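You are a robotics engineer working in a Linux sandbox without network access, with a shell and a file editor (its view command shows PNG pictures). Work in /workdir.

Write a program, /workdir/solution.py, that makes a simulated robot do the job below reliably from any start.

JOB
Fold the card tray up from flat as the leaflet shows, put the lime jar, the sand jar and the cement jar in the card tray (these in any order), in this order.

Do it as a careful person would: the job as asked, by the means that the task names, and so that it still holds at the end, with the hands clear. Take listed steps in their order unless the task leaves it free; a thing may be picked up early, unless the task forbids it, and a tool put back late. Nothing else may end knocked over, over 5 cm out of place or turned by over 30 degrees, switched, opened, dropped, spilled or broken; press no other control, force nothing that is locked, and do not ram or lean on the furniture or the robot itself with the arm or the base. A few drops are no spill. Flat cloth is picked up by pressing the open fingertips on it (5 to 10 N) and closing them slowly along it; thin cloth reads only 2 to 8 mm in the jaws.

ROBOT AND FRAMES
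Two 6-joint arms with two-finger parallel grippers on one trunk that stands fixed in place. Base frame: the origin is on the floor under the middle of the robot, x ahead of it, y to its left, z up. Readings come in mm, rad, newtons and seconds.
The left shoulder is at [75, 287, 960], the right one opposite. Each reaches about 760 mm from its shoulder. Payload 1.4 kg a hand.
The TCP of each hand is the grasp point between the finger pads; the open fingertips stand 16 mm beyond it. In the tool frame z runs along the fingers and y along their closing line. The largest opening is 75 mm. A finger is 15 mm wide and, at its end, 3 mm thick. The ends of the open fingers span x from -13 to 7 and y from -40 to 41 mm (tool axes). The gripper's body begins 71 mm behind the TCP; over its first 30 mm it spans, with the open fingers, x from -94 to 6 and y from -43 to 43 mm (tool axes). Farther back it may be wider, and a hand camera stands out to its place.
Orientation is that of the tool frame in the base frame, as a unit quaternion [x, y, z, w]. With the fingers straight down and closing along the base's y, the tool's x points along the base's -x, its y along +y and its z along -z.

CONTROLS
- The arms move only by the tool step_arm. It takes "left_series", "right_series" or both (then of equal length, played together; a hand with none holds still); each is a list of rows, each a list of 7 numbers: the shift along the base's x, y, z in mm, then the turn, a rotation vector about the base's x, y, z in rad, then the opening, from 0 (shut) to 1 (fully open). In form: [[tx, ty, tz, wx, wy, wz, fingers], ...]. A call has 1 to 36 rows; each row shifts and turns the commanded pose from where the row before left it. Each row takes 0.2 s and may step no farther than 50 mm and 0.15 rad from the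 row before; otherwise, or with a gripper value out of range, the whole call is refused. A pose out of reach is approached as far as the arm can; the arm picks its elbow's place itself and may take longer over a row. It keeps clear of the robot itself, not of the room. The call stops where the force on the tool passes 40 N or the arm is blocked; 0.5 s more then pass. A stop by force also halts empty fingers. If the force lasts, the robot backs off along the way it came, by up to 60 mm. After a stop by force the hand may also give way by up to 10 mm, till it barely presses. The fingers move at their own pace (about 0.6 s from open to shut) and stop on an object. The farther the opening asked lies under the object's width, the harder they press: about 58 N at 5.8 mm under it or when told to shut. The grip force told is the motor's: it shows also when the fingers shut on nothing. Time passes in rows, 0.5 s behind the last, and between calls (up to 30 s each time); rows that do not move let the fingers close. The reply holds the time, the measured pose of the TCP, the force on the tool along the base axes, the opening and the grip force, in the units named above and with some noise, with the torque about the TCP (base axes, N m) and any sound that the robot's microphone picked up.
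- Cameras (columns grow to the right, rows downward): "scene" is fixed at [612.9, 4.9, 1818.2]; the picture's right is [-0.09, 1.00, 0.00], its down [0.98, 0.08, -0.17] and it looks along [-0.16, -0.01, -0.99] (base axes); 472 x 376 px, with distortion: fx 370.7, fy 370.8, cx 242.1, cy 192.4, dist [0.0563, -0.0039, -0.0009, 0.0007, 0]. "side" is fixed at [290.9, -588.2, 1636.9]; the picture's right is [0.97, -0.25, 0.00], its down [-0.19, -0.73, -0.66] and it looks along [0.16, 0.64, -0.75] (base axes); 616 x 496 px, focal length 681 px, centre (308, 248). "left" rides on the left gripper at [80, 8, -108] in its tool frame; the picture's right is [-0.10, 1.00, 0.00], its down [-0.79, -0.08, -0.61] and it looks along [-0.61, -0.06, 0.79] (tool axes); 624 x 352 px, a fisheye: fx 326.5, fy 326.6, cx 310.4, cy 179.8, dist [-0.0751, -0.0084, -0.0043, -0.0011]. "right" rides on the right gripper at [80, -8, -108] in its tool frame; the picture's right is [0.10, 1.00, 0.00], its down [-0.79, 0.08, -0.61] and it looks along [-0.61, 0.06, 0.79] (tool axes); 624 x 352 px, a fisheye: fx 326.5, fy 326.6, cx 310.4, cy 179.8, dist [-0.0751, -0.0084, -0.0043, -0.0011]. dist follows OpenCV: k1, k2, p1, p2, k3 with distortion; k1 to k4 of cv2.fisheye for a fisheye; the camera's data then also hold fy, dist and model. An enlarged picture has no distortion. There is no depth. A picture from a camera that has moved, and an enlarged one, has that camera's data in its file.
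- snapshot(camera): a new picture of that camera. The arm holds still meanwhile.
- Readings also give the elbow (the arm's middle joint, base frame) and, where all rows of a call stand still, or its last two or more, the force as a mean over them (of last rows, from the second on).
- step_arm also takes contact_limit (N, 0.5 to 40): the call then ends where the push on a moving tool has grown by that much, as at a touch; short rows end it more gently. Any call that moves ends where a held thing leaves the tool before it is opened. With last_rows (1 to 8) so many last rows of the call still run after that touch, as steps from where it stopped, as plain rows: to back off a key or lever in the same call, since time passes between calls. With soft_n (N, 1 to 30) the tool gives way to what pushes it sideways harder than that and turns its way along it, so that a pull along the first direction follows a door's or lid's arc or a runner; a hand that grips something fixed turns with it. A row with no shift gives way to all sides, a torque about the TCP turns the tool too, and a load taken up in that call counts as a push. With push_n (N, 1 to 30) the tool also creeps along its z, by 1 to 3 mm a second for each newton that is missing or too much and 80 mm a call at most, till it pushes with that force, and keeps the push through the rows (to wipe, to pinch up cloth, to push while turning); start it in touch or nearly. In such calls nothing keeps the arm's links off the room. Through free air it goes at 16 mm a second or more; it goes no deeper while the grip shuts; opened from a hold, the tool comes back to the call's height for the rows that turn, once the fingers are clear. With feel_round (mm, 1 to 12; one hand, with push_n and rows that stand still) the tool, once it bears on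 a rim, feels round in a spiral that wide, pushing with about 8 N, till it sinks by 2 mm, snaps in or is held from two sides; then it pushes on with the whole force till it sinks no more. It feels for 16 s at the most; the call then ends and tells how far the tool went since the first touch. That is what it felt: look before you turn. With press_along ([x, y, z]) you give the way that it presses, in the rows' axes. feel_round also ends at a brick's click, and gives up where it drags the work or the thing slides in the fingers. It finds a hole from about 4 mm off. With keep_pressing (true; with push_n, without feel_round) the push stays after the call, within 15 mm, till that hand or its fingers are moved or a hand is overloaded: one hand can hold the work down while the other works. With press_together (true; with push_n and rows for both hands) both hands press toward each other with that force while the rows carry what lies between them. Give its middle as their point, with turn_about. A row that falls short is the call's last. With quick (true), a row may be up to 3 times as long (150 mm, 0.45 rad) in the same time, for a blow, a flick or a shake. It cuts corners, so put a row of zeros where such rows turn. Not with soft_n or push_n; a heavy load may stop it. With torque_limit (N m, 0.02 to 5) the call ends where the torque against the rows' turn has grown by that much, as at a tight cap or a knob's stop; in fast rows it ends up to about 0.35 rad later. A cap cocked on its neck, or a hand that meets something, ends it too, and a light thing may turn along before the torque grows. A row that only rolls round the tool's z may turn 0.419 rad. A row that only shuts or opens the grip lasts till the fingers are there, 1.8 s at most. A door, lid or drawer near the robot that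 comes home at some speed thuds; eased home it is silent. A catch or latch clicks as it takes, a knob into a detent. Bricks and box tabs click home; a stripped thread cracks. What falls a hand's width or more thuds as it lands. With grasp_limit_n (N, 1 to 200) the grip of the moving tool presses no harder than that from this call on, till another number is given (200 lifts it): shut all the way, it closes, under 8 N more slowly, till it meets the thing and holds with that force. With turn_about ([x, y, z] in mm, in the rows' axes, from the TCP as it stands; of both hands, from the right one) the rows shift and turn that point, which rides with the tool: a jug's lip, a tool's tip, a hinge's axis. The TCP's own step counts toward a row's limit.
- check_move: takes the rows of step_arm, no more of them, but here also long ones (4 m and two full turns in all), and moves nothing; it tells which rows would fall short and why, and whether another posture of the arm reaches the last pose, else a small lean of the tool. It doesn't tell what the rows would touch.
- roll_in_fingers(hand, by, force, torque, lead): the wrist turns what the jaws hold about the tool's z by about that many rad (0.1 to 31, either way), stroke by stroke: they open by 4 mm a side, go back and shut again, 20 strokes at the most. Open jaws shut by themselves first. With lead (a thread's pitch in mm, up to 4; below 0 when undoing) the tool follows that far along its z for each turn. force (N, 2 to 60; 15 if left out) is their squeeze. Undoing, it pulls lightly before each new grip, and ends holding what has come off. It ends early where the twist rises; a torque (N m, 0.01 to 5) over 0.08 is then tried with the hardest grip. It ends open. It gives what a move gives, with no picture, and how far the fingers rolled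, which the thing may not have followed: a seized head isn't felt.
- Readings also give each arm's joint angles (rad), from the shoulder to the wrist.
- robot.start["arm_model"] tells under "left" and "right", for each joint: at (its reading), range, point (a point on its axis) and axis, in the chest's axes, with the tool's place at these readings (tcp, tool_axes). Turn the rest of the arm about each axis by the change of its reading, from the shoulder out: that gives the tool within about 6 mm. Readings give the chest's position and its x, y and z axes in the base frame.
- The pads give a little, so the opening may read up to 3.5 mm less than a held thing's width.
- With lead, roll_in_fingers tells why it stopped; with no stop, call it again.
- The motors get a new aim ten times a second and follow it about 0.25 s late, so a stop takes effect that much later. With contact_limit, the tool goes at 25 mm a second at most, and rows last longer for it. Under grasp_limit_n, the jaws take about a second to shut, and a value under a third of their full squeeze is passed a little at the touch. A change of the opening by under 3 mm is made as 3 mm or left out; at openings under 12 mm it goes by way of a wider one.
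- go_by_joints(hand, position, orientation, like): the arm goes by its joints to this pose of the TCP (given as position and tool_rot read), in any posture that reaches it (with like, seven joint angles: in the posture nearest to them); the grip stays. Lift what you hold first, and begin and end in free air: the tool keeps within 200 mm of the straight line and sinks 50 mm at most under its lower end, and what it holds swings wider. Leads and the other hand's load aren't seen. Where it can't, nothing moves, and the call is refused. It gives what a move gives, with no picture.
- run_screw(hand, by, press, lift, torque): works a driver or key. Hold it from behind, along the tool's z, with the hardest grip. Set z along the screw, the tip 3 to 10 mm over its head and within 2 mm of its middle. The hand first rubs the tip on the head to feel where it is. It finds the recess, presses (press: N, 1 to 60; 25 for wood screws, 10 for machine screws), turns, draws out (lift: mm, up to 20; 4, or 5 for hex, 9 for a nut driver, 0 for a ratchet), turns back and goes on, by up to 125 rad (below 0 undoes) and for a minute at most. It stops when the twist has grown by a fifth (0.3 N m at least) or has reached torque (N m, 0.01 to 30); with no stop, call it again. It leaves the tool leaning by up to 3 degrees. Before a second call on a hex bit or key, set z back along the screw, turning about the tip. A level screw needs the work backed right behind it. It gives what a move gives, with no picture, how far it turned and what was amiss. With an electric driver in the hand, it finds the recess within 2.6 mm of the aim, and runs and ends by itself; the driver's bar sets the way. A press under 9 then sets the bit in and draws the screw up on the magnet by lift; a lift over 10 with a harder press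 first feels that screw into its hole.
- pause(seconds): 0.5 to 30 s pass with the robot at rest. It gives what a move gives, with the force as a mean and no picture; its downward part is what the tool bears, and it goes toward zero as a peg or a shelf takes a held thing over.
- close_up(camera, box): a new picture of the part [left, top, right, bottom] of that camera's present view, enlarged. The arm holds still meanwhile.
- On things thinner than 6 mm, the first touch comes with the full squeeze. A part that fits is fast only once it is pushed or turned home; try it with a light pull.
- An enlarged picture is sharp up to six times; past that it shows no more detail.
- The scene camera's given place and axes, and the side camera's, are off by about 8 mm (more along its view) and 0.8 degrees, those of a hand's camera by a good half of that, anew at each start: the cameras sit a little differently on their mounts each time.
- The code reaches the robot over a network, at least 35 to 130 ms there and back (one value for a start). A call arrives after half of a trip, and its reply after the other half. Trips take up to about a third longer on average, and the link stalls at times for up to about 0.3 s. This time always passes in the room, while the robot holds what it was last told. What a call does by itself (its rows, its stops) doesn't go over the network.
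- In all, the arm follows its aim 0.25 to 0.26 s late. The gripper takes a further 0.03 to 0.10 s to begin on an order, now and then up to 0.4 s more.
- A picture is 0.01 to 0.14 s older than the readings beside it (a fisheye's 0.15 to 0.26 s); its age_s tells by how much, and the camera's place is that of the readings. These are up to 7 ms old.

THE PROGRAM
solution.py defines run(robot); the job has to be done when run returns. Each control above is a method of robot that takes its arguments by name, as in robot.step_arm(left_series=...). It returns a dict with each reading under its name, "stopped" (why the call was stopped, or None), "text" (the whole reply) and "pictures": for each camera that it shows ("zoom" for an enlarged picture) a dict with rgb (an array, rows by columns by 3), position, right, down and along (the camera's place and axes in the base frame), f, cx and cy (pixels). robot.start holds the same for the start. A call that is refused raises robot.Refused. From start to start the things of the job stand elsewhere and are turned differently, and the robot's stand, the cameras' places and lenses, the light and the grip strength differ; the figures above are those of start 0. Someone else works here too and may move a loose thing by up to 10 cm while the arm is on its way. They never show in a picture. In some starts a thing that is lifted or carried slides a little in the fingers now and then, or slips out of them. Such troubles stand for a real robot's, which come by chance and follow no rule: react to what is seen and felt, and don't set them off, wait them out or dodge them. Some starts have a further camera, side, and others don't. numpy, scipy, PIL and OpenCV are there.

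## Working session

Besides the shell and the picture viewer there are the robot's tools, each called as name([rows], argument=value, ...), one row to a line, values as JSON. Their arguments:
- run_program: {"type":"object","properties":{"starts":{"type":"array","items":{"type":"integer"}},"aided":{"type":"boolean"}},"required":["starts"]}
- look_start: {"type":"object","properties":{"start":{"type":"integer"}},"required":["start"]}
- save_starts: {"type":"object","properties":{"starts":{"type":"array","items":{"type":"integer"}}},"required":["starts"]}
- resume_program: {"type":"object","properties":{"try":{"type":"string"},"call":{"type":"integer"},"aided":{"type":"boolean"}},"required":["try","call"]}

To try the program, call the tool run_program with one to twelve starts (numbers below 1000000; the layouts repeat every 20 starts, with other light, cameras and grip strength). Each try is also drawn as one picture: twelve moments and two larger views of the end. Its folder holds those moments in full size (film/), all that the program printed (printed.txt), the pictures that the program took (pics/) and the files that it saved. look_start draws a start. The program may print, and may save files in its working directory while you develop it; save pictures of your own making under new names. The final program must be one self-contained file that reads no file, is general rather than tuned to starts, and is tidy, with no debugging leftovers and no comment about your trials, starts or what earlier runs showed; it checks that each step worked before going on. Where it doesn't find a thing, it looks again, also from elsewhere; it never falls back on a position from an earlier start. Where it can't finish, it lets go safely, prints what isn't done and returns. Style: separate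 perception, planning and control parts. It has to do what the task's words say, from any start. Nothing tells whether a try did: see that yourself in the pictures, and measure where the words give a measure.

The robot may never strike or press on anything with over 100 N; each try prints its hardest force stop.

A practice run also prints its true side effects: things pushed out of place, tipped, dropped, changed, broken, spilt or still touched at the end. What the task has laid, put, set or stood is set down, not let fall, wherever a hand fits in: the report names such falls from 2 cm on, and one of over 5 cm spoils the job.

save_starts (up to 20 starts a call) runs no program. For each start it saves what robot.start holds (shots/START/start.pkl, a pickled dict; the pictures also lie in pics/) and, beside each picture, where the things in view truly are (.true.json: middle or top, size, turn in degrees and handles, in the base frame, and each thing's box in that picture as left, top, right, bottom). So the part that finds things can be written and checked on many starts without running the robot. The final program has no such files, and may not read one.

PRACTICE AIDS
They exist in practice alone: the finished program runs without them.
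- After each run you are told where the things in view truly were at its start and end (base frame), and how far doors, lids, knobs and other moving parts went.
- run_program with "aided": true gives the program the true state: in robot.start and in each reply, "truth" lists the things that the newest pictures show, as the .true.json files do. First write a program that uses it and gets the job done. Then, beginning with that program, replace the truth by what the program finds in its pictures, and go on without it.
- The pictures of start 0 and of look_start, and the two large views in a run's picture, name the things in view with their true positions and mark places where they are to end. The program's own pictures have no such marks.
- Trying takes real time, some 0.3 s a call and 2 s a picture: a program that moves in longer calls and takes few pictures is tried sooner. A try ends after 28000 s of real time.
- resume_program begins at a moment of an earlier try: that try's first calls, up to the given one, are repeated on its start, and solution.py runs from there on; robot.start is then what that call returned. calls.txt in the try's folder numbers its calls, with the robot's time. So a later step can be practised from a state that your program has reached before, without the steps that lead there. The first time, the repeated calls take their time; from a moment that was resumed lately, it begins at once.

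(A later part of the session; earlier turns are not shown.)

run_program(starts=[310,311,312,313,314,315,316,317,318,319])

```text
start 310: the program ran to its end; ended at 782 s after 452 calls; force stops 2, the hardest at 40 N; side effects: none; picture: runs/100_start310/film.png
truly, at the start (base frame, mm): card tray middle [315.0, 130.0, 741.0], turned -90.0 degrees; lime jar middle [517.0, -206.0, 777.0], turned 109.0 degrees; card tray inside top [319.0, 130.0, 743.0], turned -90.0 degrees; sand jar middle [439.0, -232.0, 777.0], turned 109.0 degrees; cement jar middle [362.0, -258.0, 777.0], turned 109.0 degrees; jar tray middle [439.0, -232.0, 745.0], turned 109.0 degrees; card tray right inner wall middle [315.0, -72.0, 741.0], turned to 0.0 degrees (shut 90.0, open 0.0); card tray right wall top middle [315.0, -40.0, 741.0], turned to 0.0 degrees (shut 90.0, open 0.0); card tray front wall middle [219.0, 130.0, 741.0], turned to 0.0 degrees (shut 90.0, open 0.0); card tray right outer wall middle [315.0, -8.0, 741.0], turned to 0.0 degrees (shut 90.0, open 0.0); card tray right back ear middle [409.0, -5.0, 741.0], turned to 0.0 degrees (shut 90.0, open 0.0); card tray right front ear middle [221.0, -5.0, 741.0], turned to 0.0 degrees (shut 90.0, open 0.0); card tray back wall middle [411.0, 130.0, 741.0], turned to 0.0 degrees (shut 90.0, open 0.0); card tray left front ear middle [221.0, 265.0, 741.0], turned to 0.0 degrees (shut 90.0, open 0.0); card tray left outer wall middle [315.0, 268.0, 741.0], turned to 0.0 degrees (shut 90.0, open 0.0); card tray left wall top middle [315.0, 300.0, 741.0], turned to 0.0 degrees (shut 90.0, open 0.0)
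truly, at the end (base frame, mm): card tray middle [397.0, 63.0, 741.0], turned -89.0 degrees; lime jar middle [390.0, 111.0, 776.0], turned 153.0 degrees; card tray inside top [401.0, 63.0, 743.0], turned -89.0 degrees; sand jar middle [415.0, 62.0, 776.0], turned 156.0 degrees; cement jar middle [390.0, 11.0, 776.0], turned 154.0 degrees; jar tray middle [439.0, -232.0, 745.0], turned 109.0 degrees; card tray left wall top middle [394.0, 168.0, 800.0], turned to 83.0 degrees (shut 90.0, open 0.0); card tray left front ear middle [358.0, 167.0, 769.0], turned to 89.6 degrees (shut 90.0, open 0.0); card tray left outer wall middle [394.0, 171.0, 771.0], turned to 89.6 degrees (shut 90.0, open 0.0); card tray left inner wall middle [394.0, 164.0, 772.0], turned to 96.2 degrees (shut 90.0, open 0.0); card tray left back ear middle [431.0, 169.0, 770.0], turned to 89.6 degrees (shut 90.0, open 0.0); card tray leaflet middle [623.0, 267.0, 873.0], turned -82.0 degrees; card tray right wall top middle [399.0, -42.0, 800.0], turned to 80.0 degrees (shut 90.0, open 0.0); card tray right front ear middle [363.0, -43.0, 769.0], turned to 89.6 degrees (shut 90.0, open 0.0)
truly, parts that move: card tray right inner wall turns from 90 (shut) to 0 (open) degrees: 0 at the start, 0 to 100.4 on the way, 99.2 at the end; card tray right wall top turns from 90 (shut) to 0 (open) degrees: 0 at the start, -0.1 to 93.4 on the way, 80 at the end; card tray front wall turns from 90 (shut) to 0 (open) degrees: 0 at the start, 0 to 127.4 on the way, 89.9 at the end; card tray right outer wall turns from 90 (shut) to 0 (open) degrees: 0 at the start, 0 to 91.3 on the way, 89.6 at the end; card tray right back ear turns from 90 (shut) to 0 (open) degrees: 0 at the start, -46.5 to 149.5 on the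 way, 89.6 at the end; card tray right front ear turns from 90 (shut) to 0 (open) degrees: 0 at the start, 0 to 148.4 on the way, 89.6 at the end; card tray back wall turns from 90 (shut) to 0 (open) degrees: 0 at the start, 0 to 153.7 on the way, 89.4 at the end; card tray left front ear turns from 90 (shut) to 0 (open) degrees: 0 at the start, 0 to 158 on the way, 89.6 at the end
The tray is folded and holds the three jars.

start 311: the program ran to its end; ended at 758 s after 462 calls; force stops 0; side effects: none; picture: runs/100_start311/film.png
truly, at the start (base frame, mm): card tray middle [465.0, 130.0, 741.0], turned -90.0 degrees; lime jar middle [606.0, -121.0, 777.0], turned -166.0 degrees; card tray inside top [469.0, 130.0, 743.0], turned -90.0 degrees; sand jar middle [626.0, -201.0, 777.0], turned -166.0 degrees; cement jar middle [646.0, -280.0, 777.0], turned -166.0 degrees; card tray front wall middle [369.0, 130.0, 741.0], turned to 0.0 degrees (shut 90.0, open 0.0); card tray left front ear middle [371.0, 265.0, 741.0], turned to 0.0 degrees (shut 90.0, open 0.0); card tray left outer wall middle [465.0, 268.0, 741.0], turned to 0.0 degrees (shut 90.0, open 0.0); card tray right front ear middle [371.0, -5.0, 741.0], turned to 0.0 degrees (shut 90.0, open 0.0); card tray left wall top middle [465.0, 300.0, 741.0], turned to 0.0 degrees (shut 90.0, open 0.0); card tray right outer wall middle [465.0, -7.0, 741.0], turned to 0.0 degrees (shut 90.0, open 0.0); card tray left inner wall middle [465.0, 332.0, 741.0], turned to 0.0 degrees (shut 90.0, open 0.0); card tray back wall middle [561.0, 130.0, 741.0], turned to 0.0 degrees (shut 90.0, open 0.0); card tray right wall top middle [465.0, -40.0, 741.0], turned to 0.0 degrees (shut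 90.0, open 0.0); card tray left back ear middle [559.0, 265.0, 741.0], turned to 0.0 degrees (shut 90.0, open 0.0); card tray right inner wall middle [465.0, -72.0, 741.0], turned to 0.0 degrees (shut 90.0, open 0.0)
truly, at the end (base frame, mm): card tray middle [407.0, 57.0, 741.0], turned -90.0 degrees; lime jar middle [402.0, 106.0, 776.0], turned -120.0 degrees; card tray inside top [411.0, 57.0, 743.0], turned -90.0 degrees; sand jar middle [424.0, 53.0, 776.0], turned -120.0 degrees; cement jar middle [402.0, 6.0, 776.0], turned -75.0 degrees; card tray left wall top middle [407.0, 163.0, 800.0], turned to 83.6 degrees (shut 90.0, open 0.0); card tray left front ear middle [370.0, 162.0, 769.0], turned to 89.6 degrees (shut 90.0, open 0.0); card tray left outer wall middle [407.0, 166.0, 771.0], turned to 89.5 degrees (shut 90.0, open 0.0); card tray left inner wall middle [407.0, 159.0, 772.0], turned to 95.6 degrees (shut 90.0, open 0.0); card tray left back ear middle [444.0, 163.0, 770.0], turned to 89.6 degrees (shut 90.0, open 0.0); card tray right wall top middle [407.0, -48.0, 800.0], turned to 81.5 degrees (shut 90.0, open 0.0)
truly, parts that move: card tray front wall turns from 90 (shut) to 0 (open) degrees: 0 at the start, 0 to 121.1 on the way, 90.3 at the end; card tray left front ear turns from 90 (shut) to 0 (open) degrees: 0 at the start, 0 to 155.8 on the way, 89.6 at the end; card tray left outer wall turns from 90 (shut) to 0 (open) degrees: 0 at the start, 0 to 90.4 on the way, 89.5 at the end; card tray right front ear turns from 90 (shut) to 0 (open) degrees: 0 at the start, 0 to 147 on the way, 89.6 at the end; card tray left wall top turns from 90 (shut) to 0 (open) degrees: 0 at the start, -0.1 to 98 on the way, 83.6 at the end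; card tray right outer wall turns from 90 (shut) to 0 (open) degrees: 0 at the start, 0 to 91.6 on the way, 89.6 at the end; card tray left inner wall turns from 90 (shut) to 0 (open) degrees: 0 at the start, 0 to 97.2 on the way, 95.6 at the end; card tray back wall turns from 90 (shut) to 0 (open) degrees: 0 at the start, 0 to 152.7 on the way, 89.4 at the end
The tray is folded and holds the three jars.

start 312: the program ran to its end; ended at 741 s after 456 calls; force stops 0; side effects: none; picture: runs/100_start312/film.png
truly, at the start (base frame, mm): card tray middle [415.0, 180.0, 741.0], turned -90.0 degrees; lime jar middle [579.0, -124.0, 777.0], turned 106.0 degrees; card tray inside top [419.0, 180.0, 743.0], turned -90.0 degrees; sand jar middle [500.0, -146.0, 777.0], turned 106.0 degrees; cement jar middle [421.0, -168.0, 777.0], turned 106.0 degrees; card tray front wall middle [319.0, 180.0, 741.0], turned to 0.0 degrees (shut 90.0, open 0.0); card tray left front ear middle [321.0, 315.0, 741.0], turned to 0.0 degrees (shut 90.0, open 0.0); card tray left outer wall middle [415.0, 318.0, 741.0], turned to 0.0 degrees (shut 90.0, open 0.0); card tray right front ear middle [321.0, 45.0, 741.0], turned to 0.0 degrees (shut 90.0, open 0.0); card tray right outer wall middle [415.0, 42.0, 741.0], turned to 0.0 degrees (shut 90.0, open 0.0); card tray back wall middle [511.0, 180.0, 741.0], turned to 0.0 degrees (shut 90.0, open 0.0); card tray left wall top middle [415.0, 350.0, 741.0], turned to 0.0 degrees (shut 90.0, open 0.0); card tray right wall top middle [415.0, 10.0, 741.0], turned to 0.0 degrees (shut 90.0, open 0.0); card tray left inner wall middle [415.0, 382.0, 741.0], turned to 0.0 degrees (shut 90.0, open 0.0); card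 tray left back ear middle [509.0, 315.0, 741.0], turned to 0.0 degrees (shut 90.0, open 0.0); card tray right back ear middle [509.0, 45.0, 741.0], turned to 0.0 degrees (shut 90.0, open 0.0)
truly, at the end (base frame, mm): card tray middle [389.0, 57.0, 741.0], turned -91.0 degrees; lime jar middle [385.0, 8.0, 776.0], turned 151.0 degrees; card tray inside top [393.0, 57.0, 743.0], turned -91.0 degrees; sand jar middle [405.0, 56.0, 776.0], turned 150.0 degrees; cement jar middle [386.0, 106.0, 776.0], turned 150.0 degrees; card tray left wall top middle [391.0, 162.0, 800.0], turned to 83.2 degrees (shut 90.0, open 0.0); card tray left front ear middle [354.0, 162.0, 769.0], turned to 89.6 degrees (shut 90.0, open 0.0); card tray left outer wall middle [391.0, 165.0, 771.0], turned to 89.5 degrees (shut 90.0, open 0.0); card tray left inner wall middle [391.0, 158.0, 772.0], turned to 96.0 degrees (shut 90.0, open 0.0); card tray left back ear middle [428.0, 161.0, 770.0], turned to 89.6 degrees (shut 90.0, open 0.0); card tray right wall top middle [388.0, -49.0, 800.0], turned to 82.2 degrees (shut 90.0, open 0.0); jar tray middle [500.0, -146.0, 745.0], turned 106.0 degrees; card tray right front ear middle [351.0, -48.0, 769.0], turned to 89.6 degrees (shut 90.0, open 0.0); card tray right outer wall middle [388.0, -52.0, 771.0], turned to 89.6 degrees (shut 90.0, open 0.0)
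truly, parts that move: card tray front wall turns from 90 (shut) to 0 (open) degrees: 0 at the start, 0 to 129.5 on the way, 90 at the end; card tray left front ear turns from 90 (shut) to 0 (open) degrees: 0 at the start, 0 to 152.4 on the way, 89.6 at the end; card tray left outer wall turns from 90 (shut) to 0 (open) degrees: 0 at the start, 0 to 90.4 on the way, 89.5 at the end; card tray right front ear turns from 90 (shut) to 0 (open) degrees: 0 at the start, 0 to 145.1 on the way, 89.6 at the end; card tray right outer wall turns from 90 (shut) to 0 (open) degrees: 0 at the start, 0 to 90.8 on the way, 89.6 at the end; card tray back wall turns from 90 (shut) to 0 (open) degrees: 0 at the start, 0 to 154.2 on the way, 89.4 at the end; card tray left wall top turns from 90 (shut) to 0 (open) degrees: 0 at the start, -0.1 to 98 on the way, 83.2 at the end; card tray right wall top turns from 90 (shut) to 0 (open) degrees: 0 at the start, -0.1 to 98.7 on the way, 82.2 at the end
The tray is folded and holds the three jars.

start 313: the program ran to its end; ended at 749 s after 454 calls; force stops 0; side effects: none; picture: runs/100_start313/film.png
truly, at the start (base frame, mm): card tray middle [415.0, 230.0, 741.0], turned -90.0 degrees; lime jar middle [426.0, -168.0, 777.0], turned -72.0 degrees; card tray inside top [419.0, 230.0, 743.0], turned -90.0 degrees; sand jar middle [504.0, -142.0, 777.0], turned -71.0 degrees; cement jar middle [582.0, -116.0, 777.0], turned -71.0 degrees; card tray front wall middle [319.0, 230.0, 741.0], turned to 0.0 degrees (shut 90.0, open 0.0); card tray right front ear middle [321.0, 95.0, 741.0], turned to 0.0 degrees (shut 90.0, open 0.0); card tray right outer wall middle [415.0, 92.0, 741.0], turned to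 0.0 degrees (shut 90.0, open 0.0); card tray right wall top middle [415.0, 60.0, 741.0], turned to 0.0 degrees (shut 90.0, open 0.0); card tray right inner wall middle [415.0, 28.0, 741.0], turned to 0.0 degrees (shut 90.0, open 0.0); card tray back wall middle [511.0, 230.0, 741.0], turned to 0.0 degrees (shut 90.0, open 0.0); card tray right back ear middle [509.0, 95.0, 741.0], turned to 0.0 degrees (shut 90.0, open 0.0); card tray left front ear middle [321.0, 365.0, 741.0], turned to 0.0 degrees (shut 90.0, open 0.0); card tray left outer wall middle [415.0, 368.0, 741.0], turned to 0.0 degrees (shut 90.0, open 0.0); card tray left wall top middle [415.0, 400.0, 741.0], turned to 0.0 degrees (shut 90.0, open 0.0); card tray left back ear middle [509.0, 365.0, 741.0], turned to 0.0 degrees (shut 90.0, open 0.0)
truly, at the end (base frame, mm): card tray middle [384.0, 58.0, 741.0], turned -90.0 degrees; lime jar middle [375.0, 104.0, 776.0], turned -26.0 degrees; card tray inside top [388.0, 58.0, 743.0], turned -90.0 degrees; sand jar middle [398.0, 55.0, 776.0], turned -26.0 degrees; cement jar middle [377.0, 6.0, 776.0], turned -26.0 degrees; card tray left wall top middle [384.0, 163.0, 800.0], turned to 82.7 degrees (shut 90.0, open 0.0); card tray left front ear middle [347.0, 163.0, 769.0], turned to 89.6 degrees (shut 90.0, open 0.0); card tray left outer wall middle [384.0, 167.0, 771.0], turned to 89.6 degrees (shut 90.0, open 0.0); card tray left inner wall middle [384.0, 160.0, 772.0], turned to 96.6 degrees (shut 90.0, open 0.0); card tray left back ear middle [421.0, 163.0, 770.0], turned to 89.6 degrees (shut 90.0, open 0.0); card tray right wall top middle [384.0, -47.0, 800.0], turned to 85.7 degrees (shut 90.0, open 0.0); card tray right front ear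 middle [348.0, -47.0, 769.0], turned to 89.6 degrees (shut 90.0, open 0.0); jar tray middle [504.0, -142.0, 745.0], turned -71.0 degrees; card tray right outer wall middle [384.0, -50.0, 771.0], turned to 89.5 degrees (shut 90.0, open 0.0)
truly, parts that move: card tray front wall turns from 90 (shut) to 0 (open) degrees: 0 at the start, 0 to 125.2 on the way, 90.2 at the end; card tray right front ear turns from 90 (shut) to 0 (open) degrees: 0 at the start, 0 to 144.9 on the way, 89.6 at the end; card tray right outer wall turns from 90 (shut) to 0 (open) degrees: 0 at the start, 0 to 91 on the way, 89.5 at the end; card tray right wall top turns from 90 (shut) to 0 (open) degrees: 0 at the start, -0.1 to 98 on the way, 85.7 at the end; card tray right inner wall turns from 90 (shut) to 0 (open) degrees: 0 at the start, -0.1 to 94.1 on the way, 93.5 at the end; card tray back wall turns from 90 (shut) to 0 (open) degrees: 0 at the start, 0 to 152.8 on the way, 89.4 at the end; card tray right back ear turns from 90 (shut) to 0 (open) degrees: 0 at the start, -43.3 to 145.4 on the way, 89.6 at the end; card tray left front ear turns from 90 (shut) to 0 (open) degrees: 0 at the start, 0 to 157.3 on the way, 89.6 at the end
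The tray is folded and holds the three jars.

start 314: the program ran to its end; ended at 750 s after 452 calls; force stops 0; side effects: none; picture: runs/100_start314/film.png
truly, at the start (base frame, mm): card tray middle [401.0, 74.0, 741.0], turned -84.0 degrees; lime jar middle [339.0, -217.0, 777.0], turned -101.0 degrees; card tray inside top [405.0, 74.0, 743.0], turned -84.0 degrees; sand jar middle [419.0, -233.0, 777.0], turned -101.0 degrees; cement jar middle [500.0, -248.0, 777.0], turned -101.0 degrees; card tray front wall middle [306.0, 63.0, 741.0], turned to 0.0 degrees (shut 90.0, open 0.0); card tray right front ear middle [322.0, -70.0, 741.0], turned to 0.0 degrees (shut 90.0, open 0.0); card tray left front ear middle [293.0, 197.0, 741.0], turned to 0.0 degrees (shut 90.0, open 0.0); jar tray middle [419.0, -233.0, 745.0], turned -101.0 degrees; card tray right outer wall middle [416.0, -63.0, 741.0], turned to 0.0 degrees (shut 90.0, open 0.0); card tray right wall top middle [419.0, -95.0, 741.0], turned to 0.0 degrees (shut 90.0, open 0.0); card tray right inner wall middle [423.0, -127.0, 741.0], turned to 0.0 degrees (shut 90.0, open 0.0); card tray left outer wall middle [387.0, 210.0, 741.0], turned to 0.0 degrees (shut 90.0, open 0.0); card tray back wall middle [496.0, 84.0, 741.0], turned to 0.0 degrees (shut 90.0, open 0.0); card tray left wall top middle [383.0, 242.0, 741.0], turned to 0.0 degrees (shut 90.0, open 0.0); card tray right back ear middle [509.0, -50.0, 741.0], turned to 0.0 degrees (shut 90.0, open 0.0)
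truly, at the end (base frame, mm): card tray middle [389.0, 64.0, 741.0], turned -89.0 degrees; lime jar middle [384.0, 117.0, 776.0], turned -56.0 degrees; card tray inside top [393.0, 64.0, 743.0], turned -89.0 degrees; sand jar middle [404.0, 62.0, 776.0], turned -56.0 degrees; cement jar middle [382.0, 12.0, 776.0], turned -56.0 degrees; jar tray middle [419.0, -233.0, 745.0], turned -101.0 degrees; card tray left wall top middle [388.0, 169.0, 800.0], turned to 82.0 degrees (shut 90.0, open 0.0); card tray left front ear middle [352.0, 168.0, 769.0], turned to 89.6 degrees (shut 90.0, open 0.0); card tray left outer wall middle [388.0, 172.0, 771.0], turned to 89.6 degrees (shut 90.0, open 0.0); card tray left inner wall middle [388.0, 165.0, 772.0], turned to 97.2 degrees (shut 90.0, open 0.0); card tray left back ear middle [425.0, 169.0, 770.0], turned to 89.6 degrees (shut 90.0, open 0.0); card tray right wall top middle [390.0, -42.0, 800.0], turned to 83.4 degrees (shut 90.0, open 0.0); card tray right front ear middle [354.0, -42.0, 769.0], turned to 89.6 degrees (shut 90.0, open 0.0)
truly, parts that move: card tray front wall turns from 90 (shut) to 0 (open) degrees: 0 at the start, 0 to 131.8 on the way, 90.5 at the end; card tray right front ear turns from 90 (shut) to 0 (open) degrees: 0 at the start, 0 to 151.2 on the way, 89.6 at the end; card tray left front ear turns from 90 (shut) to 0 (open) degrees: 0 at the start, 0 to 156.1 on the way, 89.6 at the end; card tray right outer wall turns from 90 (shut) to 0 (open) degrees: 0 at the start, 0 to 91.1 on the way, 89.6 at the end; card tray right wall top turns from 90 (shut) to 0 (open) degrees: 0 at the start, 0 to 97.7 on the way, 83.4 at the end; card tray right inner wall turns from 90 (shut) to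 0 (open) degrees: 0 at the start, -0.1 to 109.1 on the way, 95.9 at the end; card tray left outer wall turns from 90 (shut) to 0 (open) degrees: 0 at the start, -0.1 to 90.5 on the way, 89.6 at the end; card tray back wall turns from 90 (shut) to 0 (open) degrees: 0 at the start, 0 to 153.7 on the way, 89.4 at the end
The tray is folded and holds the three jars.

start 315: the program ran to its end; ended at 747 s after 450 calls; force stops 0; side effects: none; picture: runs/100_start315/film.png
truly, at the start (base frame, mm): card tray middle [310.0, 75.0, 741.0], turned -86.0 degrees; lime jar middle [385.0, -271.0, 777.0], turned -69.0 degrees; card tray inside top [314.0, 76.0, 743.0], turned -86.0 degrees; sand jar middle [461.0, -242.0, 777.0], turned -69.0 degrees; cement jar middle [538.0, -212.0, 777.0], turned -69.0 degrees; card tray back wall middle [405.0, 82.0, 741.0], turned to 0.0 degrees (shut 90.0, open 0.0); card tray front wall middle [214.0, 69.0, 741.0], turned to 0.0 degrees (shut 90.0, open 0.0); card tray left outer wall middle [300.0, 213.0, 741.0], turned to 0.0 degrees (shut 90.0, open 0.0); card tray left back ear middle [394.0, 216.0, 741.0], turned to 0.0 degrees (shut 90.0, open 0.0); card tray left wall top middle [298.0, 245.0, 741.0], turned to 0.0 degrees (shut 90.0, open 0.0); card tray right outer wall middle [319.0, -62.0, 741.0], turned to 0.0 degrees (shut 90.0, open 0.0); card tray left front ear middle [206.0, 203.0, 741.0], turned to 0.0 degrees (shut 90.0, open 0.0); card tray right back ear middle [413.0, -52.0, 741.0], turned to 0.0 degrees (shut 90.0, open 0.0); card tray right front ear middle [225.0, -66.0, 741.0], turned to 0.0 degrees (shut 90.0, open 0.0); card tray right inner wall middle [324.0, -126.0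, 741.0], turned to 0.0 degrees (shut 90.0, open 0.0); card tray left inner wall middle [296.0, 277.0, 741.0], turned to 0.0 degrees (shut 90.0, open 0.0)
truly, at the end (base frame, mm): card tray middle [388.0, 59.0, 741.0], turned -91.0 degrees; lime jar middle [379.0, 7.0, 776.0], turned -24.0 degrees; card tray inside top [392.0, 59.0, 743.0], turned -91.0 degrees; sand jar middle [381.0, 108.0, 776.0], turned -24.0 degrees; cement jar middle [402.0, 55.0, 776.0], turned -24.0 degrees; jar tray middle [461.0, -242.0, 745.0], turned -69.0 degrees; card tray left wall top middle [389.0, 164.0, 800.0], turned to 81.6 degrees (shut 90.0, open 0.0); card tray left front ear middle [353.0, 165.0, 769.0], turned to 89.6 degrees (shut 90.0, open 0.0); card tray left outer wall middle [389.0, 168.0, 771.0], turned to 89.6 degrees (shut 90.0, open 0.0); card tray left inner wall middle [389.0, 161.0, 772.0], turned to 97.6 degrees (shut 90.0, open 0.0); card tray left back ear middle [426.0, 164.0, 770.0], turned to 89.6 degrees (shut 90.0, open 0.0); card tray right wall top middle [386.0, -46.0, 800.0], turned to 82.2 degrees (shut 90.0, open 0.0); card tray right front ear middle [350.0, -45.0, 769.0], turned to 89.6 degrees (shut 90.0, open 0.0); card tray right outer wall middle [386.0, -49.0, 771.0], turned to 89.6 degrees (shut 90.0, open 0.0)
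truly, parts that move: card tray back wall turns from 90 (shut) to 0 (open) degrees: 0 at the start, 0 to 153.8 on the way, 89.3 at the end; card tray front wall turns from 90 (shut) to 0 (open) degrees: 0 at the start, 0 to 125 on the way, 90.5 at the end; card tray left outer wall turns from 90 (shut) to 0 (open) degrees: 0 at the start, 0 to 90.4 on the way, 89.6 at the end; card tray left back ear turns from 90 (shut) to 0 (open) degrees: 0 at the start, -47.4 to 156.5 on the way, 89.6 at the end; card tray left wall top turns from 90 (shut) to 0 (open) degrees: 0 at the start, -0.1 to 95.7 on the way, 81.6 at the end; card tray right outer wall turns from 90 (shut) to 0 (open) degrees: 0 at the start, 0 to 91.9 on the way, 89.6 at the end; card tray left front ear turns from 90 (shut) to 0 (open) degrees: 0 at the start, 0 to 159.2 on the way, 89.6 at the end; card tray right back ear turns from 90 (shut) to 0 (open) degrees: 0 at the start, -47.4 to 143.6 on the way, 89.6 at the end
The tray is folded and holds the three jars.

start 316: the program ran to its end; ended at 750 s after 462 calls; force stops 0; side effects: none; picture: runs/100_start316/film.png
truly, at the start (base frame, mm): card tray middle [415.0, 130.0, 741.0], turned -90.0 degrees; lime jar middle [417.0, -229.0, 777.0], turned -79.0 degrees; card tray inside top [419.0, 130.0, 743.0], turned -90.0 degrees; sand jar middle [498.0, -213.0, 777.0], turned -79.0 degrees; cement jar middle [579.0, -198.0, 777.0], turned -79.0 degrees; card tray front wall middle [319.0, 130.0, 741.0], turned to 0.0 degrees (shut 90.0, open 0.0); card tray right front ear middle [321.0, -5.0, 741.0], turned to 0.0 degrees (shut 90.0, open 0.0); jar tray middle [498.0, -213.0, 745.0], turned -79.0 degrees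; card tray right inner wall middle [415.0, -72.0, 741.0], turned to 0.0 degrees (shut 90.0, open 0.0); card tray left front ear middle [321.0, 265.0, 741.0], turned to 0.0 degrees (shut 90.0, open 0.0); card tray right outer wall middle [415.0, -7.0, 741.0], turned to 0.0 degrees (shut 90.0, open 0.0); card tray left outer wall middle [415.0, 268.0, 741.0], turned to 0.0 degrees (shut 90.0, open 0.0); card tray right wall top middle [415.0, -40.0, 741.0], turned to 0.0 degrees (shut 90.0, open 0.0); card tray back wall middle [511.0, 130.0, 741.0], turned to 0.0 degrees (shut 90.0, open 0.0); card tray left wall top middle [415.0, 300.0, 741.0], turned to 0.0 degrees (shut 90.0, open 0.0); card tray right back ear middle [509.0, -4.0, 741.0], turned to 0.0 degrees (shut 90.0, open 0.0)
truly, at the end (base frame, mm): card tray middle [391.0, 64.0, 741.0], turned -90.0 degrees; lime jar middle [384.0, 110.0, 776.0], turned -34.0 degrees; card tray inside top [395.0, 64.0, 743.0], turned -90.0 degrees; sand jar middle [408.0, 60.0, 776.0], turned -35.0 degrees; cement jar middle [385.0, 10.0, 776.0], turned -34.0 degrees; card tray left wall top middle [390.0, 170.0, 800.0], turned to 83.2 degrees (shut 90.0, open 0.0); card tray left front ear middle [353.0, 169.0, 769.0], turned to 89.6 degrees (shut 90.0, open 0.0); jar tray middle [498.0, -213.0, 745.0], turned -79.0 degrees; card tray left outer wall middle [390.0, 173.0, 771.0], turned to 89.5 degrees (shut 90.0, open 0.0); card tray left inner wall middle [390.0, 166.0, 772.0], turned to 96.0 degrees (shut 90.0, open 0.0); card tray left back ear middle [427.0, 170.0, 770.0], turned to 89.6 degrees (shut 90.0, open 0.0); card tray right wall top middle [391.0, -41.0, 800.0], turned to 81.1 degrees (shut 90.0, open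 0.0); card tray right front ear middle [354.0, -41.0, 769.0], turned to 89.6 degrees (shut 90.0, open 0.0); card tray right outer wall middle [391.0, -44.0, 771.0], turned to 89.6 degrees (shut 90.0, open 0.0)
truly, parts that move: card tray front wall turns from 90 (shut) to 0 (open) degrees: 0 at the start, 0 to 133.6 on the way, 90 at the end; card tray right front ear turns from 90 (shut) to 0 (open) degrees: 0 at the start, -0.1 to 147 on the way, 89.6 at the end; card tray right inner wall turns from 90 (shut) to 0 (open) degrees: 0 at the start, 0 to 102.4 on the way, 98.1 at the end; card tray left front ear turns from 90 (shut) to 0 (open) degrees: 0 at the start, -0.1 to 158.6 on the way, 89.6 at the end; card tray right outer wall turns from 90 (shut) to 0 (open) degrees: 0 at the start, 0 to 91 on the way, 89.6 at the end; card tray left outer wall turns from 90 (shut) to 0 (open) degrees: 0 at the start, 0 to 90.5 on the way, 89.5 at the end; card tray right wall top turns from 90 (shut) to 0 (open) degrees: 0 at the start, 0 to 97.7 on the way, 81.1 at the end; card tray back wall turns from 90 (shut) to 0 (open) degrees: 0 at the start, 0 to 153.2 on the way, 89.3 at the end
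The tray is folded and holds the three jars.

start 317: the program ran to its end; ended at 763 s after 454 calls; force stops 1, the hardest at 40 N; side effects: none; picture: runs/100_start317/film.png
truly, at the start (base frame, mm): card tray middle [465.0, 180.0, 741.0], turned -90.0 degrees; lime jar middle [413.0, -186.0, 777.0], turned -76.0 degrees; card tray inside top [469.0, 180.0, 743.0], turned -90.0 degrees; sand jar middle [493.0, -166.0, 777.0], turned -76.0 degrees; cement jar middle [572.0, -145.0, 777.0], turned -76.0 degrees; card tray front wall middle [369.0, 180.0, 741.0], turned to 0.0 degrees (shut 90.0, open 0.0); card tray left front ear middle [371.0, 315.0, 741.0], turned to 0.0 degrees (shut 90.0, open 0.0); card tray right front ear middle [371.0, 45.0, 741.0], turned to 0.0 degrees (shut 90.0, open 0.0); card tray left outer wall middle [465.0, 318.0, 741.0], turned to 0.0 degrees (shut 90.0, open 0.0); card tray right outer wall middle [465.0, 42.0, 741.0], turned to 0.0 degrees (shut 90.0, open 0.0); card tray left wall top middle [465.0, 350.0, 741.0], turned to 0.0 degrees (shut 90.0, open 0.0); card tray right wall top middle [465.0, 10.0, 741.0], turned to 0.0 degrees (shut 90.0, open 0.0); card tray back wall middle [561.0, 180.0, 741.0], turned to 0.0 degrees (shut 90.0, open 0.0); card tray left inner wall middle [465.0, 382.0, 741.0], turned to 0.0 degrees (shut 90.0, open 0.0); card tray right inner wall middle [465.0, -22.0, 741.0], turned to 0.0 degrees (shut 90.0, open 0.0); card tray left back ear middle [559.0, 315.0, 741.0], turned to 0.0 degrees (shut 90.0, open 0.0)
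truly, at the end (base frame, mm): card tray middle [405.0, 61.0, 741.0], turned -90.0 degrees; lime jar middle [422.0, 61.0, 776.0], turned -31.0 degrees; card tray inside top [409.0, 61.0, 743.0], turned -90.0 degrees; sand jar middle [400.0, 109.0, 776.0], turned -30.0 degrees; cement jar middle [400.0, 12.0, 776.0], turned -30.0 degrees; card tray left wall top middle [405.0, 166.0, 800.0], turned to 80.3 degrees (shut 90.0, open 0.0); card tray left front ear middle [368.0, 166.0, 769.0], turned to 89.6 degrees (shut 90.0, open 0.0); card tray left outer wall middle [405.0, 170.0, 771.0], turned to 89.6 degrees (shut 90.0, open 0.0); card tray left inner wall middle [405.0, 163.0, 772.0], turned to 98.9 degrees (shut 90.0, open 0.0); card tray left back ear middle [442.0, 166.0, 770.0], turned to 89.6 degrees (shut 90.0, open 0.0); jar tray middle [493.0, -166.0, 745.0], turned -76.0 degrees; card tray right wall top middle [406.0, -44.0, 800.0], turned to 82.0 degrees (shut 90.0, open 0.0); card tray right front ear middle [369.0, -44.0, 769.0], turned to 89.6 degrees (shut 90.0, open 0.0)
truly, parts that move: card tray front wall turns from 90 (shut) to 0 (open) degrees: 0 at the start, 0 to 130.1 on the way, 90.2 at the end; card tray left front ear turns from 90 (shut) to 0 (open) degrees: 0 at the start, 0 to 156.7 on the way, 89.6 at the end; card tray right front ear turns from 90 (shut) to 0 (open) degrees: 0 at the start, 0 to 146.6 on the way, 89.6 at the end; card tray left outer wall turns from 90 (shut) to 0 (open) degrees: 0 at the start, 0 to 90.5 on the way, 89.6 at the end; card tray right outer wall turns from 90 (shut) to 0 (open) degrees: 0 at the start, 0 to 91.4 on the way, 89.6 at the end; card tray left wall top turns from 90 (shut) to 0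 (open) degrees: 0 at the start, -0.1 to 83.8 on the way, 80.3 at the end; card tray right wall top turns from 90 (shut) to 0 (open) degrees: 0 at the start, -0.1 to 82.5 on the way, 82 at the end; card tray back wall turns from 90 (shut) to 0 (open) degrees: 0 at the start, 0 to 153 on the way, 89.3 at the end
The tray is folded and holds the three jars.

start 318: the program ran to its end; ended at 797 s after 486 calls; force stops 2, the hardest at 40 N; side effects: none; picture: runs/100_start318/film.png
truly, at the start (base frame, mm): card tray middle [314.0, 124.0, 741.0], turned -87.0 degrees; lime jar middle [331.0, -201.0, 777.0], turned -89.0 degrees; card tray inside top [318.0, 124.0, 743.0], turned -87.0 degrees; sand jar middle [413.0, -200.0, 777.0], turned -89.0 degrees; cement jar middle [495.0, -199.0, 777.0], turned -89.0 degrees; card tray back wall middle [409.0, 130.0, 741.0], turned to 0.0 degrees (shut 90.0, open 0.0); card tray front wall middle [218.0, 119.0, 741.0], turned to 0.0 degrees (shut 90.0, open 0.0); card tray right outer wall middle [322.0, -13.0, 741.0], turned to 0.0 degrees (shut 90.0, open 0.0); card tray left outer wall middle [306.0, 262.0, 741.0], turned to 0.0 degrees (shut 90.0, open 0.0); card tray right back ear middle [416.0, -5.0, 741.0], turned to 0.0 degrees (shut 90.0, open 0.0); card tray right front ear middle [227.0, -16.0, 741.0], turned to 0.0 degrees (shut 90.0, open 0.0); card tray right wall top middle [324.0, -45.0, 741.0], turned to 0.0 degrees (shut 90.0, open 0.0); card tray left back ear middle [400.0, 264.0, 741.0], turned to 0.0 degrees (shut 90.0, open 0.0); card tray left front ear middle [212.0, 253.0, 741.0], turned to 0.0 degrees (shut 90.0, open 0.0); card tray left wall top middle [304.0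, 294.0, 741.0], turned to 0.0 degrees (shut 90.0, open 0.0); card tray right inner wall middle [325.0, -77.0, 741.0], turned to 0.0 degrees (shut 90.0, open 0.0)
truly, at the end (base frame, mm): card tray middle [388.0, 60.0, 741.0], turned -91.0 degrees; lime jar middle [404.0, 63.0, 776.0], turned -45.0 degrees; card tray inside top [392.0, 60.0, 743.0], turned -91.0 degrees; sand jar middle [383.0, 107.0, 776.0], turned -45.0 degrees; cement jar middle [383.0, 14.0, 776.0], turned -43.0 degrees; jar tray middle [413.0, -200.0, 745.0], turned -89.0 degrees; card tray left wall top middle [389.0, 166.0, 800.0], turned to 81.8 degrees (shut 90.0, open 0.0); card tray left front ear middle [353.0, 166.0, 769.0], turned to 89.6 degrees (shut 90.0, open 0.0); card tray left outer wall middle [390.0, 169.0, 771.0], turned to 89.6 degrees (shut 90.0, open 0.0); card tray left inner wall middle [389.0, 162.0, 772.0], turned to 97.4 degrees (shut 90.0, open 0.0); card tray left back ear middle [426.0, 165.0, 770.0], turned to 89.6 degrees (shut 90.0, open 0.0); card tray right wall top middle [386.0, -45.0, 800.0], turned to 83.6 degrees (shut 90.0, open 0.0); card tray right front ear middle [349.0, -44.0, 769.0], turned to 89.6 degrees (shut 90.0, open 0.0); card tray right outer wall middle [386.0, -48.0, 771.0], turned to 89.5 degrees (shut 90.0, open 0.0)
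truly, parts that move: card tray back wall turns from 90 (shut) to 0 (open) degrees: 0 at the start, 0 to 154 on the way, 89.4 at the end; card tray front wall turns from 90 (shut) to 0 (open) degrees: 0 at the start, 0 to 130.4 on the way, 90.4 at the end; card tray right outer wall turns from 90 (shut) to 0 (open) degrees: 0 at the start, 0 to 91.2 on the way, 89.5 at the end; card tray left outer wall turns from 90 (shut) to 0 (open) degrees: 0 at the start, 0 to 90.4 on the way, 89.6 at the end; card tray right back ear turns from 90 (shut) to 0 (open) degrees: 0 at the start, -47.8 to 144.1 on the way, 89.6 at the end; card tray right front ear turns from 90 (shut) to 0 (open) degrees: 0 at the start, 0 to 148 on the way, 89.6 at the end; card tray right wall top turns from 90 (shut) to 0 (open) degrees: 0 at the start, -0.1 to 84.3 on the way, 83.6 at the end; card tray left back ear turns from 90 (shut) to 0 (open) degrees: 0 at the start, -47.8 to 159.6 on the way, 89.6 at the end
raising a wall: stopped in row 3 (left hand): the force on the tool passed its limit at 40 N (the readings are from after the stop); the commanded pose is now the measured one
raising a wall: stopped in row 5 (left hand): the force on the tool passed its limit at 40 N (the readings are from after the stop); the commanded pose is now the measured one
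moving the cement jar: stopped in row 6 (right hand): the held thing left the tool; the commanded pose is now the measured one
The tray is folded and holds the three jars.

start 319: the program ran to its end; ended at 743 s after 456 calls; force stops 0; side effects: none; picture: runs/100_start319/film.png
truly, at the start (base frame, mm): card tray middle [281.0, 178.0, 741.0], turned -90.0 degrees; lime jar middle [556.0, -170.0, 777.0], turned 99.0 degrees; card tray inside top [285.0, 178.0, 743.0], turned -90.0 degrees; sand jar middle [475.0, -184.0, 777.0], turned 99.0 degrees; cement jar middle [394.0, -197.0, 777.0], turned 99.0 degrees; card tray back wall middle [376.0, 177.0, 741.0], turned to 0.0 degrees (shut 90.0, open 0.0); card tray right outer wall middle [280.0, 41.0, 741.0], turned to 0.0 degrees (shut 90.0, open 0.0); card tray right back ear middle [374.0, 43.0, 741.0], turned to 0.0 degrees (shut 90.0, open 0.0); card tray front wall middle [185.0, 179.0, 741.0], turned to 0.0 degrees (shut 90.0, open 0.0); card tray right wall top middle [279.0, 8.0, 741.0], turned to 0.0 degrees (shut 90.0, open 0.0); card tray right front ear middle [185.0, 44.0, 741.0], turned to 0.0 degrees (shut 90.0, open 0.0); card tray right inner wall middle [279.0, -24.0, 741.0], turned to 0.0 degrees (shut 90.0, open 0.0); card tray left outer wall middle [282.0, 316.0, 741.0], turned to 0.0 degrees (shut 90.0, open 0.0); card tray left back ear middle [376.0, 312.0, 741.0], turned to 0.0 degrees (shut 90.0, open 0.0); card tray left front ear middle [187.0, 313.0, 741.0], turned to 0.0 degrees (shut 90.0, open 0.0); card tray left wall top middle [282.0, 348.0, 741.0], turned to 0.0 degrees (shut 90.0, open 0.0)
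truly, at the end (base frame, mm): card tray middle [385.0, 58.0, 741.0], turned -90.0 degrees; lime jar middle [380.0, 8.0, 776.0], turned 144.0 degrees; card tray inside top [389.0, 58.0, 743.0], turned -90.0 degrees; sand jar middle [403.0, 59.0, 776.0], turned 144.0 degrees; cement jar middle [380.0, 108.0, 776.0], turned 144.0 degrees; card tray left wall top middle [386.0, 164.0, 800.0], turned to 83.6 degrees (shut 90.0, open 0.0); card tray left front ear middle [349.0, 164.0, 769.0], turned to 89.6 degrees (shut 90.0, open 0.0); card tray left outer wall middle [386.0, 167.0, 771.0], turned to 89.5 degrees (shut 90.0, open 0.0); card tray left inner wall middle [386.0, 160.0, 772.0], turned to 95.6 degrees (shut 90.0, open 0.0); jar tray middle [475.0, -184.0, 745.0], turned 99.0 degrees; card tray left back ear middle [423.0, 163.0, 770.0], turned to 89.6 degrees (shut 90.0, open 0.0); card tray right wall top middle [385.0, -47.0, 800.0], turned to 82.0 degrees (shut 90.0, open 0.0)
truly, parts that move: card tray back wall turns from 90 (shut) to 0 (open) degrees: 0 at the start, 0 to 153 on the way, 89.4 at the end; card tray right outer wall turns from 90 (shut) to 0 (open) degrees: 0 at the start, 0 to 91.6 on the way, 89.6 at the end; card tray right back ear turns from 90 (shut) to 0 (open) degrees: 0 at the start, -44.2 to 145.4 on the way, 89.6 at the end; card tray front wall turns from 90 (shut) to 0 (open) degrees: 0 at the start, 0 to 128.6 on the way, 90.3 at the end; card tray right wall top turns from 90 (shut) to 0 (open) degrees: 0 at the start, -0.1 to 97.8 on the way, 82 at the end; card tray right front ear turns from 90 (shut) to 0 (open) degrees: 0 at the start, 0 to 147.3 on the way, 89.6 at the end; card tray right inner wall turns from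 90 (shut) to 0 (open) degrees: 0 at the start, 0 to 101.6 on the way, 97.2 at the end; card tray left outer wall turns from 90 (shut) to 0 (open) degrees: 0 at the start, -0.2 to 90.4 on the way, 89.5 at the end
The tray is folded and holds the three jars.
```

View /workdir/runs/100_start318/film.png

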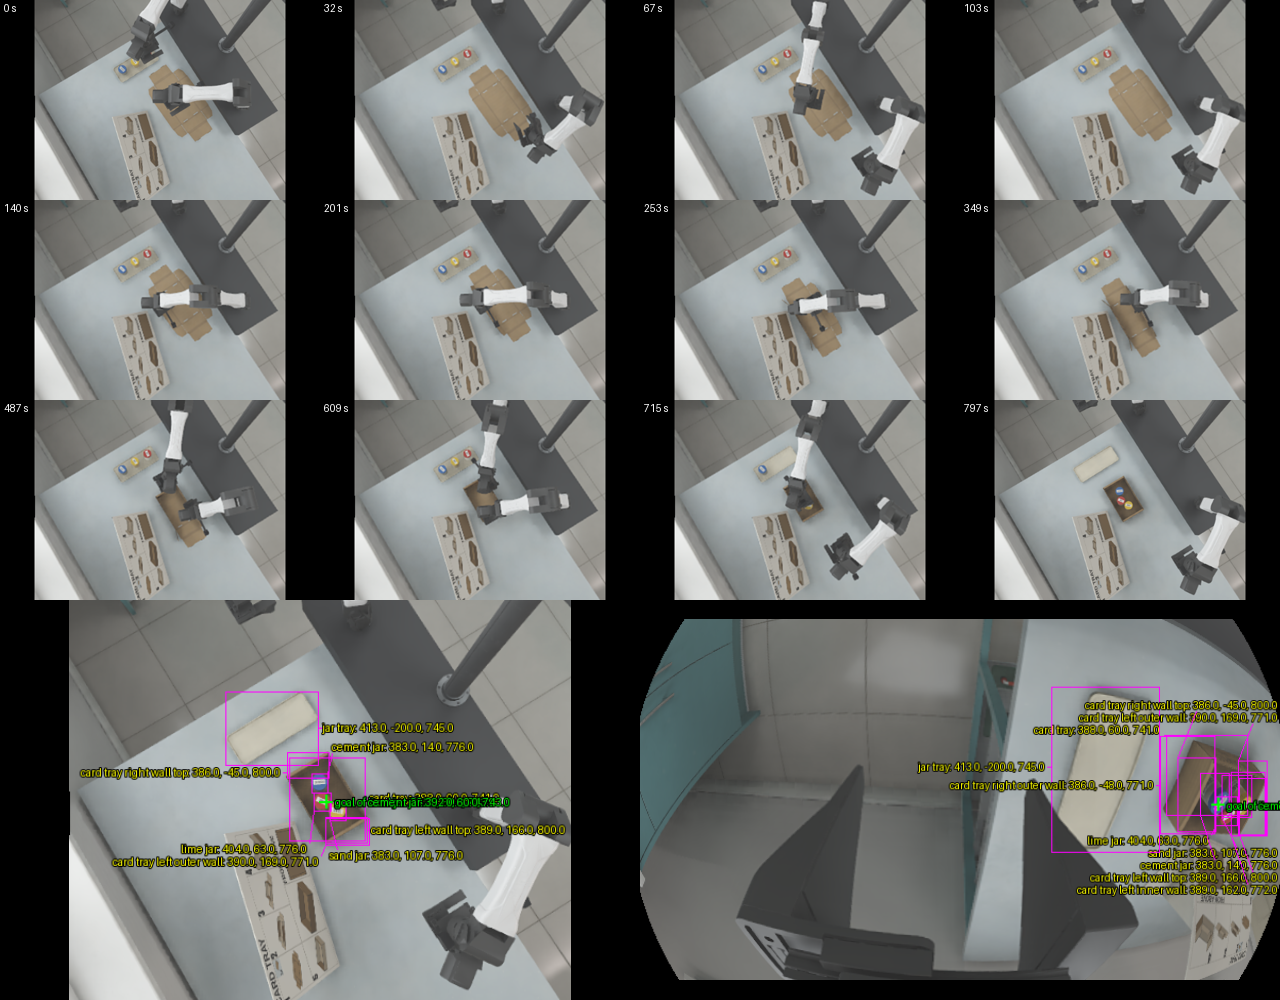

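```bash
cd /workdir; cp solution.py dev/solution_100.py; cp -r src src_100; for s in 310 317 318; do echo == $s; cat runs/100_start$s/printed.txt | cut -c1-200; grep -n -i -E "stop|thud|left the" runs/100_start$s/calls.txt | cut -c1-200 | head; done; ls runs/100_start318 runs/100_start318/film
```

```text
== 310
The tray is folded and holds the three jars.
== 317
The tray is folded and holds the three jars.
== 318
raising a wall: stopped in row 3 (left hand): the force on the tool passed its limit at 40 N (the readings are from after the stop); the commanded pose is now the measured one
raising a wall: stopped in row 5 (left hand): the force on the tool passed its limit at 40 N (the readings are from after the stop); the commanded pose is now the measured one
moving the cement jar: stopped in row 6 (right hand): the held thing left the tool; the commanded pose is now the measured one
The tray is folded and holds the three jars.
runs/100_start318:
calls.txt
film
film.png
pics
printed.txt
solution.py

runs/100_start318/film:
00_0s.png
01_32s.png
02_67s.png
03_103s.png
04_140s.png
05_201s.png
06_253s.png
07_349s.png
08_487s.png
09_609s.png
10_715s.png
11_797s.png
```

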